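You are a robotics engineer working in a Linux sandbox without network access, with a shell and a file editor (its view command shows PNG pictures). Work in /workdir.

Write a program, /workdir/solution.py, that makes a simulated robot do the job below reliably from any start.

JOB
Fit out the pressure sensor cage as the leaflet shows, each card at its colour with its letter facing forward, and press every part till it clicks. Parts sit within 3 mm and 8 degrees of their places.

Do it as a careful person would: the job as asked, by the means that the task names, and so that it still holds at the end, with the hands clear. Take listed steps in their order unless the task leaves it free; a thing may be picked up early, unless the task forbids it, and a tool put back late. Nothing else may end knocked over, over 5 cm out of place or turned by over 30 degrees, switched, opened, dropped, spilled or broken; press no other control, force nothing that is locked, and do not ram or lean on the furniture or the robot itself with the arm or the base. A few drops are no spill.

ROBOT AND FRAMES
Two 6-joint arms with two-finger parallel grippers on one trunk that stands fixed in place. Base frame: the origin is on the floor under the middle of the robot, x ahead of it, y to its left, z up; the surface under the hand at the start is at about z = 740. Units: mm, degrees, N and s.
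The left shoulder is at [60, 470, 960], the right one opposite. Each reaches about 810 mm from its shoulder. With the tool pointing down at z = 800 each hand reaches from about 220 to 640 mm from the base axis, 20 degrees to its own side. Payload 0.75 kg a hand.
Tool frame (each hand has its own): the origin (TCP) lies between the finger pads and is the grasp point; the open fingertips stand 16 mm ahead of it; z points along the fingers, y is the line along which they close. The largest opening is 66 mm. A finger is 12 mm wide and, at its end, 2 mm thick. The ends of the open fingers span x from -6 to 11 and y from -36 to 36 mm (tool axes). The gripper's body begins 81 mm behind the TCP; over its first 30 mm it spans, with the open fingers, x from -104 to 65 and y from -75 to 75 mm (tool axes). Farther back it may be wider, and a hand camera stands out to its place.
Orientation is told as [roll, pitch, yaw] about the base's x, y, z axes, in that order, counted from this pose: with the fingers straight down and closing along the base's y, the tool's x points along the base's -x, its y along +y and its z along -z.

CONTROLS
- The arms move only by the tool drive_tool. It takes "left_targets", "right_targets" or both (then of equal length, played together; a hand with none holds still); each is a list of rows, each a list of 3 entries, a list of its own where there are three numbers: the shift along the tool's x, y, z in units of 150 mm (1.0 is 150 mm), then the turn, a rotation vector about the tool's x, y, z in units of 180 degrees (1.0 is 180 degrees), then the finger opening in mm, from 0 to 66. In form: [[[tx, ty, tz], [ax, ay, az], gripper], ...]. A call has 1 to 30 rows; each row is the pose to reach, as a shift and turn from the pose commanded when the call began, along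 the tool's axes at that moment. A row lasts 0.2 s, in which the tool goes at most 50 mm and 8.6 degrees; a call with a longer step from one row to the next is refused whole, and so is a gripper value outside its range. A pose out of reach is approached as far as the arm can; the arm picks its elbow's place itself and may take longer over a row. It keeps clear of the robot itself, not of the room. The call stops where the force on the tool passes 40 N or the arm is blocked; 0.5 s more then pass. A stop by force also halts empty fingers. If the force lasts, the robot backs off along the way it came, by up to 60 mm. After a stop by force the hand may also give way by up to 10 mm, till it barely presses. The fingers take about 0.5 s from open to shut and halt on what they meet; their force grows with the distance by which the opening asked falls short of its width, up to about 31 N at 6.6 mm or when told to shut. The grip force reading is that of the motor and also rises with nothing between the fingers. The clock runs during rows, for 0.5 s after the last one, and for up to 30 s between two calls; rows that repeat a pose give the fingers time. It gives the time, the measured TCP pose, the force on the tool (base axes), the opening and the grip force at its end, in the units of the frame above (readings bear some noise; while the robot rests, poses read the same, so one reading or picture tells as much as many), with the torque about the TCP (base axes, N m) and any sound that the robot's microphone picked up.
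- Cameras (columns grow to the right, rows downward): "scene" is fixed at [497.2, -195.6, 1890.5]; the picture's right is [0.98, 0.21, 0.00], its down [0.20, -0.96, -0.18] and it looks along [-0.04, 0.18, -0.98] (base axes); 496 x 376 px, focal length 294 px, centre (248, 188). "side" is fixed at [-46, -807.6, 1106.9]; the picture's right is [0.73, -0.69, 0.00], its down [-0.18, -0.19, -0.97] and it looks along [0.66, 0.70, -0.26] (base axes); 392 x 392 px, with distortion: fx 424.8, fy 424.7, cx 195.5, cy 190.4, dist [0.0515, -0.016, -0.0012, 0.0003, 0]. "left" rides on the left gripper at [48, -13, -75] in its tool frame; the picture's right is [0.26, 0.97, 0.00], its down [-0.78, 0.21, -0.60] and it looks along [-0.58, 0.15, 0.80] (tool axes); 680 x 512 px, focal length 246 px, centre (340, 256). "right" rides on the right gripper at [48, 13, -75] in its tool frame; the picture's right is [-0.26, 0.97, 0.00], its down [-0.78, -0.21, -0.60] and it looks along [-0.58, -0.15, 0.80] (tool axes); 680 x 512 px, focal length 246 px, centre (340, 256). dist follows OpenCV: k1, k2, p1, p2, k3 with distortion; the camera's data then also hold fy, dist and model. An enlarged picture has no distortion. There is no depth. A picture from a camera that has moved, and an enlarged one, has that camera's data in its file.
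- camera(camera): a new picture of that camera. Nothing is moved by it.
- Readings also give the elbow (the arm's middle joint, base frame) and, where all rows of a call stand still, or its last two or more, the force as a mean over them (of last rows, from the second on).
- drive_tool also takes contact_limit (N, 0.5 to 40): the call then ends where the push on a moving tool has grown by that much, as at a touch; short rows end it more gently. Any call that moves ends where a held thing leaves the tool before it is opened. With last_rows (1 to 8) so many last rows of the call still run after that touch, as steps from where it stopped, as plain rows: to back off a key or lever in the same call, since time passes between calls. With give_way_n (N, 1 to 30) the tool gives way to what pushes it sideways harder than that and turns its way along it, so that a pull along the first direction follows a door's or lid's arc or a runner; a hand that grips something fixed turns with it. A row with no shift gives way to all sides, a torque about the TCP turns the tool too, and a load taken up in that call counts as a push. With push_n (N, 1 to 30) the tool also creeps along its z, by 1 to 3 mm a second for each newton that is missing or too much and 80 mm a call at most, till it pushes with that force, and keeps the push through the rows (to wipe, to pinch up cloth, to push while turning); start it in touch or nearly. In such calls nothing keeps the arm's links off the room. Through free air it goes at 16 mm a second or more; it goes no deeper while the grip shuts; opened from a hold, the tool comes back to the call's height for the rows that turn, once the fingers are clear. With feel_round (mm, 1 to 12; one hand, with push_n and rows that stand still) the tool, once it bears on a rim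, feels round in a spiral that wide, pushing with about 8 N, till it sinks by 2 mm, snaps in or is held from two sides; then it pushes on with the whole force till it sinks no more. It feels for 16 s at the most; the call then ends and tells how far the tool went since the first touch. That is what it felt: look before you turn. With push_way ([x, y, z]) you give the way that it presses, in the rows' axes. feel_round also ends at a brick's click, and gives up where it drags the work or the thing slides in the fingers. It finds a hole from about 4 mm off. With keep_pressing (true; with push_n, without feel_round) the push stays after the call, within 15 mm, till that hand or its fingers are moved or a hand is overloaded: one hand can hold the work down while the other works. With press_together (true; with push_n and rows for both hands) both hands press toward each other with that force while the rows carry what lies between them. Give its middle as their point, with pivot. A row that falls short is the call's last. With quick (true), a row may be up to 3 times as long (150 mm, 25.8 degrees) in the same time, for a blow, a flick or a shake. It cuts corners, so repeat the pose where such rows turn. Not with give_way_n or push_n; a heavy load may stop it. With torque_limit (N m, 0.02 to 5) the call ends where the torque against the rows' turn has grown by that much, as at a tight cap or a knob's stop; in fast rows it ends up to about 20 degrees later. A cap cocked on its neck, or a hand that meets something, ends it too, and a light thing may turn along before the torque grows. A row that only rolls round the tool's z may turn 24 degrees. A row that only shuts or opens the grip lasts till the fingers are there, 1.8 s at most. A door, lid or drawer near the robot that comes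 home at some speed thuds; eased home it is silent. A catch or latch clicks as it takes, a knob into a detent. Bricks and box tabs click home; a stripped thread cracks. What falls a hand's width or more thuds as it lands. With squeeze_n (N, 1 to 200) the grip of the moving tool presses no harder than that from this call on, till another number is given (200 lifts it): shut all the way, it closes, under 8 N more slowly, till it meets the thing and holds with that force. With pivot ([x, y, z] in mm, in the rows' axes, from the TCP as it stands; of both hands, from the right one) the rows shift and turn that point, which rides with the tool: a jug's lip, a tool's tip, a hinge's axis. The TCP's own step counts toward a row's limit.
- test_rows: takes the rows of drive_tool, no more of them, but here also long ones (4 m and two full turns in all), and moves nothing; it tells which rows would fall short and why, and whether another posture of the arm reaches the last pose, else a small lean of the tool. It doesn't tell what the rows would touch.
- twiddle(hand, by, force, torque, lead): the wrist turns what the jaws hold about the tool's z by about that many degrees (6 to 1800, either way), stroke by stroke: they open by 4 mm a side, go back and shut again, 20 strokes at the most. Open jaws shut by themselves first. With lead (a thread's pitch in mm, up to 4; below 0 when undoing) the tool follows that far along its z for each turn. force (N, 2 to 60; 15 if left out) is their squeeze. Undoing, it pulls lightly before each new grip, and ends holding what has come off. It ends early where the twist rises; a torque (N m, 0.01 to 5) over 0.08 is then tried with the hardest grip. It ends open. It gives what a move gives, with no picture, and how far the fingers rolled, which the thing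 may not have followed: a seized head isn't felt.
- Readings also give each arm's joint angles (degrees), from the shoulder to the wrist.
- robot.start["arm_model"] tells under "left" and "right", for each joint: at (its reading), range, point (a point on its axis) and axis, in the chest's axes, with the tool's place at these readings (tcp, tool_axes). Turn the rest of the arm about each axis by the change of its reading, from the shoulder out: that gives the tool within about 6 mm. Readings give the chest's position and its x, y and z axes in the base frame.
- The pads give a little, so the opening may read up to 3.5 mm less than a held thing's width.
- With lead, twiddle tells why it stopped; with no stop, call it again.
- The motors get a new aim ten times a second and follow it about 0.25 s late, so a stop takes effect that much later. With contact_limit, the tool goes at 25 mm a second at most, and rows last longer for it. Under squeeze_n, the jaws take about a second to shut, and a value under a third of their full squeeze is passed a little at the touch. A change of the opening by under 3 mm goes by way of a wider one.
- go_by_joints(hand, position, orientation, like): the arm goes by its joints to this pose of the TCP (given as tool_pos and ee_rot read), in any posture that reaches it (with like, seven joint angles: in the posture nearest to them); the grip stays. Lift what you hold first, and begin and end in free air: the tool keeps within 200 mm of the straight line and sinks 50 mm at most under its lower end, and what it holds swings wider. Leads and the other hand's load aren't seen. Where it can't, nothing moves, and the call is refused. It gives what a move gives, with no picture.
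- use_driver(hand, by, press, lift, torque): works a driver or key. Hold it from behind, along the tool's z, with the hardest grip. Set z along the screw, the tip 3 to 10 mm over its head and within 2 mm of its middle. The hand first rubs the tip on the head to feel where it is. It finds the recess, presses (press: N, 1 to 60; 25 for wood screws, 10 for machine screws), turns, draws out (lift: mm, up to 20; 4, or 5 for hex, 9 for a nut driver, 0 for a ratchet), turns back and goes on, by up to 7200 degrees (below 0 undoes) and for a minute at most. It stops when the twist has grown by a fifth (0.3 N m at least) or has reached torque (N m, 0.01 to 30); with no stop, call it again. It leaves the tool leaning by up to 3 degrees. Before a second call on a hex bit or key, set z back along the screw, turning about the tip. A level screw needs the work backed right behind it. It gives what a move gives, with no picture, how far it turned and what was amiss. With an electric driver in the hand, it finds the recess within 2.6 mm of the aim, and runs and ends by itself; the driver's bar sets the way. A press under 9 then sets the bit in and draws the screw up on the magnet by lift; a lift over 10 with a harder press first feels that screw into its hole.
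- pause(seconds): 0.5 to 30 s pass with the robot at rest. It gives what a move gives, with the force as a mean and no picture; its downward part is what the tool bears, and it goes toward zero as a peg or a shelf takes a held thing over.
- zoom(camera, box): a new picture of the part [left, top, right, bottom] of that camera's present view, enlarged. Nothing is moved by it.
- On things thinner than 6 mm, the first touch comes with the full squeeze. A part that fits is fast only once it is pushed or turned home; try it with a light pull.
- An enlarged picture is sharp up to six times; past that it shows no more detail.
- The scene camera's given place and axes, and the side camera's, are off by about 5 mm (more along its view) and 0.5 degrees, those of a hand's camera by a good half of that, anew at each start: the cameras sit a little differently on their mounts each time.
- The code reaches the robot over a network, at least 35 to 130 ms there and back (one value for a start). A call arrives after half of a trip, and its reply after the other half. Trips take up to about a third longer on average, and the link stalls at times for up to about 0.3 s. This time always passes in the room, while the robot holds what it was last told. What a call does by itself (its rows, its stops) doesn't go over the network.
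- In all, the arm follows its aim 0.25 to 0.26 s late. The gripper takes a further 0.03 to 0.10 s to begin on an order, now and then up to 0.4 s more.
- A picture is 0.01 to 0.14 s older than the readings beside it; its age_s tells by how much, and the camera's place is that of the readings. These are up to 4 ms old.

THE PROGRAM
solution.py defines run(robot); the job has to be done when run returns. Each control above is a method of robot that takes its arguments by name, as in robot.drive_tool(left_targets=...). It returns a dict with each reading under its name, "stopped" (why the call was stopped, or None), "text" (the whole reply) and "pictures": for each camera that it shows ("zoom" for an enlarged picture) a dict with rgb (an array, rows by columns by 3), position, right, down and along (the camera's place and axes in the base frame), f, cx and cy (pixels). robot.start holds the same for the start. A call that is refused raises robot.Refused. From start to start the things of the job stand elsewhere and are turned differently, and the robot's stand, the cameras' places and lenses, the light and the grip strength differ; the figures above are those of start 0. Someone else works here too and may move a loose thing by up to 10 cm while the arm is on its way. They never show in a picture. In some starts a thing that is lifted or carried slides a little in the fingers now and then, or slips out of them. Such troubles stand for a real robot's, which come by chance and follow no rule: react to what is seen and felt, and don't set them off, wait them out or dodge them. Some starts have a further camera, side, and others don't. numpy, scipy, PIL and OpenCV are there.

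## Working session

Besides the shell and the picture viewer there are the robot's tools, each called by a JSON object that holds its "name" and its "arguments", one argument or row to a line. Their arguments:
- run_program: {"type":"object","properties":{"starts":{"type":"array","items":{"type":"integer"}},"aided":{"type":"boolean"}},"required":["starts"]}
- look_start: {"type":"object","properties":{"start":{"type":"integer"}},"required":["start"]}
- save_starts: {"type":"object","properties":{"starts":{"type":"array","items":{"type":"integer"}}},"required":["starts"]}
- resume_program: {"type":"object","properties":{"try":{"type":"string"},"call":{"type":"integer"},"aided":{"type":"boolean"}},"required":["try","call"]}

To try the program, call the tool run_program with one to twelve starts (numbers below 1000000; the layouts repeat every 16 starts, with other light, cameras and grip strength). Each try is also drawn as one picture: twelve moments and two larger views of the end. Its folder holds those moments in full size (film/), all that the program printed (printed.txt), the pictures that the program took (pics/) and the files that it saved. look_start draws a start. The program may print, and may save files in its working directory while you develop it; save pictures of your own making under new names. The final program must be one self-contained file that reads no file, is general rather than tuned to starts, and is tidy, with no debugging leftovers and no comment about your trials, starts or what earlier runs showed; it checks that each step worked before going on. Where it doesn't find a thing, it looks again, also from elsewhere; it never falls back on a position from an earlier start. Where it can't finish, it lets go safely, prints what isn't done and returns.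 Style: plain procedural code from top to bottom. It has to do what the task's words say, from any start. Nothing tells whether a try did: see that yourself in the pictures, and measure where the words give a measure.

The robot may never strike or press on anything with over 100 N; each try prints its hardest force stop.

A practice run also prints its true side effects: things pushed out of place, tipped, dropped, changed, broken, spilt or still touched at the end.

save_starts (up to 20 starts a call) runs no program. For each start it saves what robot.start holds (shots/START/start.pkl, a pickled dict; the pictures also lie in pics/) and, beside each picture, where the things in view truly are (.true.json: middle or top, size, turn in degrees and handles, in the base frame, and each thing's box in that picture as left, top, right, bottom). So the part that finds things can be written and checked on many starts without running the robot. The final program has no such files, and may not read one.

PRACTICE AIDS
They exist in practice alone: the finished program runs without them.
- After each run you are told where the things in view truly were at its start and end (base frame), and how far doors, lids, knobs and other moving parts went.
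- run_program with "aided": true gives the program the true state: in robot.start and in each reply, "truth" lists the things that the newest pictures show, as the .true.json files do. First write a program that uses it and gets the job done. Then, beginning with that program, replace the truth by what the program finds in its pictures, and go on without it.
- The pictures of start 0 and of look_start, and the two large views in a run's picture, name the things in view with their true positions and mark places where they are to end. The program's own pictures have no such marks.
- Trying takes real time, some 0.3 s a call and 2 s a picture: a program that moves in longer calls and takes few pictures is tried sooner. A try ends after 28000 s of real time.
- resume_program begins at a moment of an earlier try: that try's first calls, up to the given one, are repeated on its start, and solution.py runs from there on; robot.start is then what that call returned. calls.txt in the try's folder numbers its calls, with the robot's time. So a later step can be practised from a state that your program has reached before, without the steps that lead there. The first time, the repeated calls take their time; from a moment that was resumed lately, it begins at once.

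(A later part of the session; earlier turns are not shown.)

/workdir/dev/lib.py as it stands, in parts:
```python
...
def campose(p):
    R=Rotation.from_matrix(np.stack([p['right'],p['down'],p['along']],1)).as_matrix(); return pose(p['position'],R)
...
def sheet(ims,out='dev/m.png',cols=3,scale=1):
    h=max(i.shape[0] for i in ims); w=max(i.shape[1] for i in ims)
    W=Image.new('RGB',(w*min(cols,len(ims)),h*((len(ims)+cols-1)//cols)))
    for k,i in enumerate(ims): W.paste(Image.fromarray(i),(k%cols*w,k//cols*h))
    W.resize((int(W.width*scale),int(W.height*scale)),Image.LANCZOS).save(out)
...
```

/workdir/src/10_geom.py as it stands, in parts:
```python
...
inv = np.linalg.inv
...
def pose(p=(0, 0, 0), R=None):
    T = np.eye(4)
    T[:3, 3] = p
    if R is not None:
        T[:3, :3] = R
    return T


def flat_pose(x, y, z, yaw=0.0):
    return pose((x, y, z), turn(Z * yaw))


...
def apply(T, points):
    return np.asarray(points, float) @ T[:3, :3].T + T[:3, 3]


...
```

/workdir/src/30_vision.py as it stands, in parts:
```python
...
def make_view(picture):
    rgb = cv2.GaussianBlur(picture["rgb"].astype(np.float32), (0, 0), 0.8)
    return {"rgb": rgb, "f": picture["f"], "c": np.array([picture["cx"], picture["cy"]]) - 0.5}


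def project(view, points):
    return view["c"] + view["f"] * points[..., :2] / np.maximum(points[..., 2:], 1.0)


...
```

{"name": "run_program", "arguments": {
  "starts": [24,25,26,27,28,29,30,31],
  "aided": true
}}

```text
start 24: the program ran to its end; ended at 6 s after 11 calls; force stops 0; side effects: none; picture: runs/012_start24/film.png
truly, at the start (base frame, mm): sensor cage middle [584.0, 46.0, 766.0], turned -93.0 degrees; red sensor card middle [588.0, 420.0, 785.0], turned -90.0 degrees; yellow sensor card middle [588.0, 320.0, 785.0], turned -90.0 degrees; green sensor card middle [588.0, 470.0, 785.0], turned -90.0 degrees; blue sensor card middle [588.0, 370.0, 785.0], turned -90.0 degrees; black controller card middle [667.0, 269.0, 781.0], turned 75.0 degrees; lock bar middle [729.0, -272.0, 762.0], turned -58.0 degrees; line filter middle [533.0, -362.0, 765.0], turned 100.0 degrees; line filter middle [654.0, -428.0, 757.0], turned 122.0 degrees; line filter middle [553.0, -437.0, 757.0], turned 113.0 degrees; line filter middle [413.0, -230.0, 757.0], turned -143.0 degrees; terminal block middle [512.0, -229.0, 766.0], turned -139.0 degrees; fuse carrier middle [611.0, -374.0, 765.0], turned 97.0 degrees; parts board middle [578.0, -250.0, 753.0], turned -90.0 degrees
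truly, at the end (base frame, mm): sensor cage middle [584.0, 46.0, 766.0], turned -93.0 degrees; red sensor card middle [588.0, 420.0, 785.0], turned -90.0 degrees; yellow sensor card middle [588.0, 320.0, 785.0], turned -90.0 degrees; green sensor card middle [588.0, 470.0, 785.0], turned -90.0 degrees; blue sensor card middle [588.0, 370.0, 785.0], turned -90.0 degrees; black controller card middle [667.0, 269.0, 781.0], turned 75.0 degrees; lock bar middle [729.0, -272.0, 762.0], turned -58.0 degrees; line filter middle [533.0, -362.0, 765.0], turned 100.0 degrees; line filter middle [654.0, -428.0, 757.0], turned 122.0 degrees; line filter middle [553.0, -437.0, 757.0], turned 113.0 degrees; line filter middle [413.0, -230.0, 757.0], turned -143.0 degrees; terminal block middle [512.0, -229.0, 766.0], turned -139.0 degrees; fuse carrier middle [611.0, -374.0, 765.0], turned 97.0 degrees

start 25: the program ran to its end; ended at 7 s after 11 calls; force stops 0; side effects: none; picture: runs/012_start25/film.png
truly, at the start (base frame, mm): sensor cage middle [578.0, 10.0, 766.0], turned -90.0 degrees; red sensor card middle [575.0, 373.0, 785.0], turned -92.0 degrees; yellow sensor card middle [572.0, 273.0, 785.0], turned -92.0 degrees; green sensor card middle [576.0, 423.0, 785.0], turned -92.0 degrees; blue sensor card middle [574.0, 323.0, 785.0], turned -92.0 degrees; black controller card middle [628.0, 206.0, 781.0], turned 152.0 degrees; lock bar middle [412.0, -435.0, 757.0], turned -18.0 degrees; line filter middle [516.0, -185.0, 765.0], turned 50.0 degrees; line filter middle [397.0, -196.0, 757.0], turned -122.0 degrees; line filter middle [541.0, -295.0, 765.0], turned 173.0 degrees; line filter middle [690.0, -292.0, 765.0], turned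 -177.0 degrees; terminal block middle [726.0, -398.0, 756.0], turned -109.0 degrees; fuse carrier middle [489.0, -141.0, 757.0], turned 20.0 degrees; parts board middle [578.0, -300.0, 753.0], turned -90.0 degrees; parts board middle [564.0, 323.0, 750.0], turned -92.0 degrees
truly, at the end (base frame, mm): sensor cage middle [578.0, 10.0, 766.0], turned -90.0 degrees; red sensor card middle [575.0, 373.0, 785.0], turned -92.0 degrees; yellow sensor card middle [572.0, 273.0, 785.0], turned -92.0 degrees; green sensor card middle [576.0, 423.0, 785.0], turned -92.0 degrees; blue sensor card middle [574.0, 323.0, 785.0], turned -92.0 degrees; black controller card middle [628.0, 206.0, 781.0], turned 152.0 degrees; lock bar middle [412.0, -435.0, 757.0], turned -18.0 degrees; line filter middle [516.0, -185.0, 765.0], turned 50.0 degrees; line filter middle [397.0, -196.0, 757.0], turned -122.0 degrees; line filter middle [541.0, -295.0, 765.0], turned 173.0 degrees; line filter middle [690.0, -292.0, 765.0], turned -177.0 degrees; terminal block middle [726.0, -398.0, 756.0], turned -109.0 degrees; fuse carrier middle [489.0, -141.0, 757.0], turned 20.0 degrees

start 26: the program ran to its end; ended at 5 s after 11 calls; force stops 0; side effects: none; picture: runs/012_start26/film.png
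truly, at the start (base frame, mm): sensor cage middle [582.0, 13.0, 766.0], turned -91.0 degrees; red sensor card middle [588.0, 370.0, 785.0], turned -90.0 degrees; yellow sensor card middle [588.0, 270.0, 785.0], turned -90.0 degrees; green sensor card middle [588.0, 420.0, 785.0], turned -90.0 degrees; blue sensor card middle [588.0, 320.0, 785.0], turned -90.0 degrees; black controller card middle [678.0, 252.0, 781.0], turned -172.0 degrees; lock bar middle [658.0, -300.0, 765.0], turned -90.0 degrees; line filter middle [696.0, -351.0, 765.0], turned 45.0 degrees; line filter middle [486.0, -139.0, 757.0], turned -23.0 degrees; line filter middle [462.0, -207.0, 765.0], turned 90.0 degrees; line filter middle [365.0, -156.0, 757.0], turned -123.0 degrees; terminal block middle [495.0, -404.0, 766.0], turned -90.0 degrees; fuse carrier middle [545.0, -467.0, 757.0], turned -78.0 degrees; parts board middle [578.0, -300.0, 753.0], turned -90.0 degrees
truly, at the end (base frame, mm): sensor cage middle [582.0, 13.0, 766.0], turned -91.0 degrees; red sensor card middle [588.0, 370.0, 785.0], turned -90.0 degrees; yellow sensor card middle [588.0, 270.0, 785.0], turned -90.0 degrees; green sensor card middle [588.0, 420.0, 785.0], turned -90.0 degrees; blue sensor card middle [588.0, 320.0, 785.0], turned -90.0 degrees; black controller card middle [678.0, 252.0, 781.0], turned -172.0 degrees; lock bar middle [658.0, -300.0, 765.0], turned -90.0 degrees; line filter middle [696.0, -351.0, 765.0], turned 45.0 degrees; line filter middle [486.0, -139.0, 757.0], turned -23.0 degrees; line filter middle [462.0, -207.0, 765.0], turned 90.0 degrees; line filter middle [365.0, -156.0, 757.0], turned -123.0 degrees; terminal block middle [495.0, -404.0, 766.0], turned -90.0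 degrees; fuse carrier middle [545.0, -467.0, 757.0], turned -78.0 degrees

start 27: the program ran to its end; ended at 5 s after 11 calls; force stops 0; side effects: none; picture: runs/012_start27/film.png
truly, at the start (base frame, mm): sensor cage middle [584.0, 18.0, 766.0], turned -88.0 degrees; red sensor card middle [587.0, 364.0, 785.0], turned -89.0 degrees; yellow sensor card middle [589.0, 264.0, 785.0], turned -89.0 degrees; green sensor card middle [586.0, 414.0, 785.0], turned -89.0 degrees; blue sensor card middle [588.0, 314.0, 785.0], turned -89.0 degrees; black controller card middle [590.0, 212.0, 781.0], turned -89.0 degrees; lock bar middle [709.0, -242.0, 764.0], turned 180.0 degrees; line filter middle [469.0, -381.0, 765.0], turned -174.0 degrees; line filter middle [370.0, -139.0, 757.0], turned 178.0 degrees; line filter middle [576.0, -282.0, 765.0], turned 25.0 degrees; line filter middle [515.0, -491.0, 757.0], turned -60.0 degrees; terminal block middle [433.0, -111.0, 758.0], turned -134.0 degrees; fuse carrier middle [509.0, -305.0, 765.0], turned -27.0 degrees; parts board middle [578.0, -300.0, 753.0], turned -90.0 degrees
truly, at the end (base frame, mm): sensor cage middle [584.0, 18.0, 766.0], turned -88.0 degrees; red sensor card middle [587.0, 364.0, 785.0], turned -89.0 degrees; yellow sensor card middle [589.0, 264.0, 785.0], turned -89.0 degrees; green sensor card middle [586.0, 414.0, 785.0], turned -89.0 degrees; blue sensor card middle [588.0, 314.0, 785.0], turned -89.0 degrees; black controller card middle [590.0, 212.0, 781.0], turned -89.0 degrees; lock bar middle [709.0, -242.0, 764.0], turned 180.0 degrees; line filter middle [469.0, -381.0, 765.0], turned -174.0 degrees; line filter middle [370.0, -139.0,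 757.0], turned 178.0 degrees; line filter middle [576.0, -282.0, 765.0], turned 25.0 degrees; line filter middle [515.0, -491.0, 757.0], turned -60.0 degrees; terminal block middle [433.0, -111.0, 758.0], turned -134.0 degrees; fuse carrier middle [509.0, -305.0, 765.0], turned -27.0 degrees

start 28: the program ran to its end; ended at 8 s after 11 calls; force stops 0; side effects: none; picture: runs/012_start28/film.png
truly, at the start (base frame, mm): sensor cage middle [580.0, -59.0, 766.0], turned -85.0 degrees; red sensor card middle [588.0, 320.0, 785.0], turned -90.0 degrees; yellow sensor card middle [588.0, 220.0, 785.0], turned -90.0 degrees; green sensor card middle [588.0, 370.0, 785.0], turned -90.0 degrees; blue sensor card middle [588.0, 270.0, 785.0], turned -90.0 degrees; black controller card middle [588.0, 168.0, 781.0], turned -90.0 degrees; lock bar middle [484.0, -239.0, 765.0], turned -4.0 degrees; line filter middle [689.0, -129.0, 757.0], turned -82.0 degrees; line filter middle [400.0, -156.0, 757.0], turned 148.0 degrees; line filter middle [557.0, -513.0, 757.0], turned -150.0 degrees; line filter middle [490.0, -344.0, 765.0], turned 78.0 degrees; terminal block middle [778.0, -327.0, 758.0], turned 18.0 degrees; fuse carrier middle [608.0, -279.0, 765.0], turned -176.0 degrees; parts board middle [578.0, 270.0, 750.0], turned -90.0 degrees; parts board middle [578.0, -350.0, 753.0], turned -90.0 degrees
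truly, at the end (base frame, mm): sensor cage middle [580.0, -59.0, 766.0], turned -85.0 degrees; red sensor card middle [588.0, 320.0, 785.0], turned -90.0 degrees; yellow sensor card middle [588.0, 220.0, 785.0], turned -90.0 degrees; green sensor card middle [588.0, 370.0, 785.0], turned -90.0 degrees; blue sensor card middle [588.0, 270.0, 785.0], turned -90.0 degrees; black controller card middle [588.0, 168.0, 781.0], turned -90.0 degrees; lock bar middle [484.0, -239.0, 765.0], turned -4.0 degrees; line filter middle [689.0, -129.0, 757.0], turned -82.0 degrees; line filter middle [400.0, -156.0, 757.0], turned 148.0 degrees; line filter middle [557.0, -513.0, 757.0], turned -150.0 degrees; line filter middle [490.0, -344.0, 765.0], turned 78.0 degrees; terminal block middle [778.0, -327.0, 758.0], turned 18.0 degrees; fuse carrier middle [608.0, -279.0, 765.0], turned -176.0 degrees

start 29: the program ran to its end; ended at 7 s after 11 calls; force stops 0; side effects: none; picture: runs/012_start29/film.png
truly, at the start (base frame, mm): sensor cage middle [578.0, -47.0, 766.0], turned -87.0 degrees; red sensor card middle [588.0, 320.0, 785.0], turned -90.0 degrees; yellow sensor card middle [588.0, 220.0, 785.0], turned -90.0 degrees; green sensor card middle [588.0, 370.0, 785.0], turned -90.0 degrees; blue sensor card middle [588.0, 270.0, 785.0], turned -90.0 degrees; black controller card middle [651.0, 149.0, 781.0], turned -144.0 degrees; lock bar middle [765.0, -420.0, 757.0], turned 90.0 degrees; line filter middle [686.0, -514.0, 757.0], turned 40.0 degrees; line filter middle [454.0, -107.0, 757.0], turned -8.0 degrees; line filter middle [604.0, -293.0, 765.0], turned -162.0 degrees; line filter middle [471.0, -366.0, 765.0], turned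 -49.0 degrees; terminal block middle [511.0, -241.0, 766.0], turned 104.0 degrees; fuse carrier middle [483.0, -214.0, 757.0], turned 158.0 degrees; parts board middle [578.0, 270.0, 750.0], turned -90.0 degrees; parts board middle [577.0, -338.0, 753.0], turned -91.0 degrees
truly, at the end (base frame, mm): sensor cage middle [578.0, -47.0, 766.0], turned -87.0 degrees; red sensor card middle [588.0, 320.0, 785.0], turned -90.0 degrees; yellow sensor card middle [588.0, 220.0, 785.0], turned -90.0 degrees; green sensor card middle [588.0, 370.0, 785.0], turned -90.0 degrees; blue sensor card middle [588.0, 270.0, 785.0], turned -90.0 degrees; black controller card middle [651.0, 149.0, 781.0], turned -144.0 degrees; lock bar middle [765.0, -420.0, 757.0], turned 90.0 degrees; line filter middle [686.0, -514.0, 757.0], turned 40.0 degrees; line filter middle [454.0, -107.0, 757.0], turned -8.0 degrees; line filter middle [604.0, -293.0, 765.0], turned -162.0 degrees; line filter middle [471.0, -366.0, 765.0], turned -49.0 degrees; terminal block middle [511.0, -241.0, 766.0], turned 104.0 degrees; fuse carrier middle [483.0, -214.0, 757.0], turned 158.0 degrees

start 30: the program ran to its end; ended at 5 s after 11 calls; force stops 0; side effects: none; picture: runs/012_start30/film.png
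truly, at the start (base frame, mm): sensor cage middle [577.0, -39.0, 766.0], turned -93.0 degrees; red sensor card middle [592.0, 329.0, 785.0], turned -91.0 degrees; yellow sensor card middle [590.0, 229.0, 785.0], turned -91.0 degrees; green sensor card middle [593.0, 379.0, 785.0], turned -91.0 degrees; blue sensor card middle [591.0, 279.0, 785.0], turned -91.0 degrees; black controller card middle [589.0, 177.0, 781.0], turned -91.0 degrees; lock bar middle [670.0, -436.0, 763.0], turned 125.0 degrees; line filter middle [467.0, -151.0, 757.0], turned -151.0 degrees; line filter middle [611.0, -284.0, 765.0], turned -62.0 degrees; line filter middle [558.0, -393.0, 765.0], turned 96.0 degrees; line filter middle [491.0, -272.0, 765.0], turned 170.0 degrees; terminal block middle [444.0, -257.0, 766.0], turned -9.0 degrees; fuse carrier middle [550.0, -281.0, 765.0], turned 67.0 degrees; parts board middle [531.0, -366.0, 753.0], turned -109.0 degrees
truly, at the end (base frame, mm): sensor cage middle [577.0, -39.0, 766.0], turned -93.0 degrees; red sensor card middle [592.0, 329.0, 785.0], turned -91.0 degrees; yellow sensor card middle [590.0, 229.0, 785.0], turned -91.0 degrees; green sensor card middle [593.0, 379.0, 785.0], turned -91.0 degrees; blue sensor card middle [591.0, 279.0, 785.0], turned -91.0 degrees; black controller card middle [589.0, 177.0, 781.0], turned -91.0 degrees; lock bar middle [670.0, -436.0, 763.0], turned 125.0 degrees; line filter middle [467.0, -151.0, 757.0], turned -151.0 degrees; line filter middle [611.0, -284.0, 765.0], turned -62.0 degrees; line filter middle [558.0, -393.0, 765.0], turned 96.0 degrees; line filter middle [491.0, -272.0, 765.0], turned 170.0 degrees; terminal block middle [444.0, -257.0, 766.0], turned -9.0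 degrees; fuse carrier middle [550.0, -281.0, 765.0], turned 67.0 degrees; parts board middle [531.0, -366.0, 753.0], turned -109.0 degrees

start 31: the program ran to its end; ended at 4 s after 11 calls; force stops 0; side effects: none; picture: runs/012_start31/film.png
truly, at the start (base frame, mm): sensor cage middle [578.0, -40.0, 766.0], turned -90.0 degrees; red sensor card middle [588.0, 320.0, 785.0], turned -90.0 degrees; yellow sensor card middle [588.0, 220.0, 785.0], turned -90.0 degrees; green sensor card middle [588.0, 370.0, 785.0], turned -90.0 degrees; blue sensor card middle [588.0, 270.0, 785.0], turned -90.0 degrees; black controller card middle [588.0, 168.0, 781.0], turned -90.0 degrees; lock bar middle [753.0, -371.0, 762.0], turned 28.0 degrees; line filter middle [677.0, -177.0, 757.0], turned -145.0 degrees; line filter middle [476.0, -278.0, 765.0], turned -60.0 degrees; line filter middle [436.0, -445.0, 757.0], turned -167.0 degrees; line filter middle [572.0, -374.0, 765.0], turned -141.0 degrees; terminal block middle [614.0, -269.0, 766.0], turned -17.0 degrees; fuse carrier middle [545.0, -438.0, 765.0], turned 165.0 degrees; parts board middle [578.0, -350.0, 753.0], turned -90.0 degrees
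truly, at the end (base frame, mm): sensor cage middle [578.0, -40.0, 766.0], turned -90.0 degrees; red sensor card middle [588.0, 320.0, 785.0], turned -90.0 degrees; yellow sensor card middle [588.0, 220.0, 785.0], turned -90.0 degrees; green sensor card middle [588.0, 370.0, 785.0], turned -90.0 degrees; blue sensor card middle [588.0, 270.0, 785.0], turned -90.0 degrees; black controller card middle [588.0, 168.0, 781.0], turned -90.0 degrees; lock bar middle [753.0, -371.0, 762.0], turned 28.0 degrees; line filter middle [677.0, -177.0, 757.0], turned -145.0 degrees; line filter middle [476.0, -278.0, 765.0], turned -60.0 degrees; line filter middle [436.0, -445.0, 757.0], turned -167.0 degrees; line filter middle [572.0, -374.0, 765.0], turned -141.0 degrees; terminal block middle [614.0, -269.0, 766.0], turned -17.0 degrees; fuse carrier middle [545.0, -438.0, 765.0], turned 165.0 degrees
```

```bash
cd /workdir; cat > dev/ortho.py <<'E'
import sys; sys.path.insert(0,'dev')
from lib import *
def load(s):
    out=pickle.load(open(glob.glob(f'runs/01[12]_start{16+s}')[0]+'/log.pkl','rb'))
    vs=[]
    for r in out:
        p=list(r['pictures'].values())[0]; v=make_view(p); v['pose']=campose(p); v['raw']=p['rgb']; vs.append(v)
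    return vs,json.load(open(f'shots/{s}/pics/000_scene.true.json'))['things']
def ortho(vs,P):
    best=np.full(P.shape[:2],-1e9); im=np.zeros(P.shape,np.uint8)
    for v in vs[1:]:
        px=project(v,apply(inv(v['pose']),P)).astype(np.float32); m=np.minimum(px,[495,375]-px).min(2)
        w=cv2.remap(v['raw'],px,None,cv2.INTER_CUBIC); k=(m>best)&(m>0); im[k]=w[k]; best=np.maximum(best,m)
    return im
if __name__=='__main__':
    ims=[]
    for s in (2,4,6,8,9,13):
        vs,t=load(s); x,y=np.mgrid[880:230:-1.3,640:-640:-1.3]; ims.append(ortho(vs,np.dstack([x,y,0*x+748]))); print(s,[round(v['f']/vs[0]['f'],1) for v in vs])
    sheet(ims,cols=2)
    ims=[]
    for s in (0,3,8,14):
        vs,t=load(s); b=[k for k in t if k['name']=='parts board' and k['centre'][1]<0][0]; B=flat_pose(*b['centre'][:2],748,b['yaw']+90)
        x,y=np.mgrid[150:-150:-.6,150:-150:-.6]; ims.append(ortho(vs,apply(B,np.dstack([x,y,0*x]))))
    for s in (7,9,13,10):
        vs,t=load(s); b=[k for k in t if k['name'].startswith('blue')][0]; B=flat_pose(*b['centre'][:2],748,b['yaw']+90)@pose((-10,0,0))
        x,y=np.mgrid[150:-150:-.6,150:-150:-.6]; ims.append(ortho(vs,apply(B,np.dstack([x,y,0*x]))))
    sheet(ims,'dev/m2.png',cols=4)
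E
python dev/ortho.py
```

```text
2 [1.0, 3.0, 2.9, 2.9, 2.8, 2.9, 2.8, 2.7, 2.6]
4 [1.0, 3.3, 3.4, 3.4, 3.4, 3.2, 3.2, 3.3, 3.3]
6 [1.0, 2.9, 2.9, 3.0, 3.0, 3.2, 3.3, 3.3, 3.4]
8 [1.0, 3.1, 2.9, 2.8, 2.6, 2.9, 2.7, 2.6, 2.4]
9 [1.0, 2.9, 2.6, 2.4, 2.2, 3.1, 2.9, 2.6, 2.4]
13 [1.0, 2.8, 2.7, 2.6, 2.6, 3.2, 3.1, 3.1, 3.0]
```

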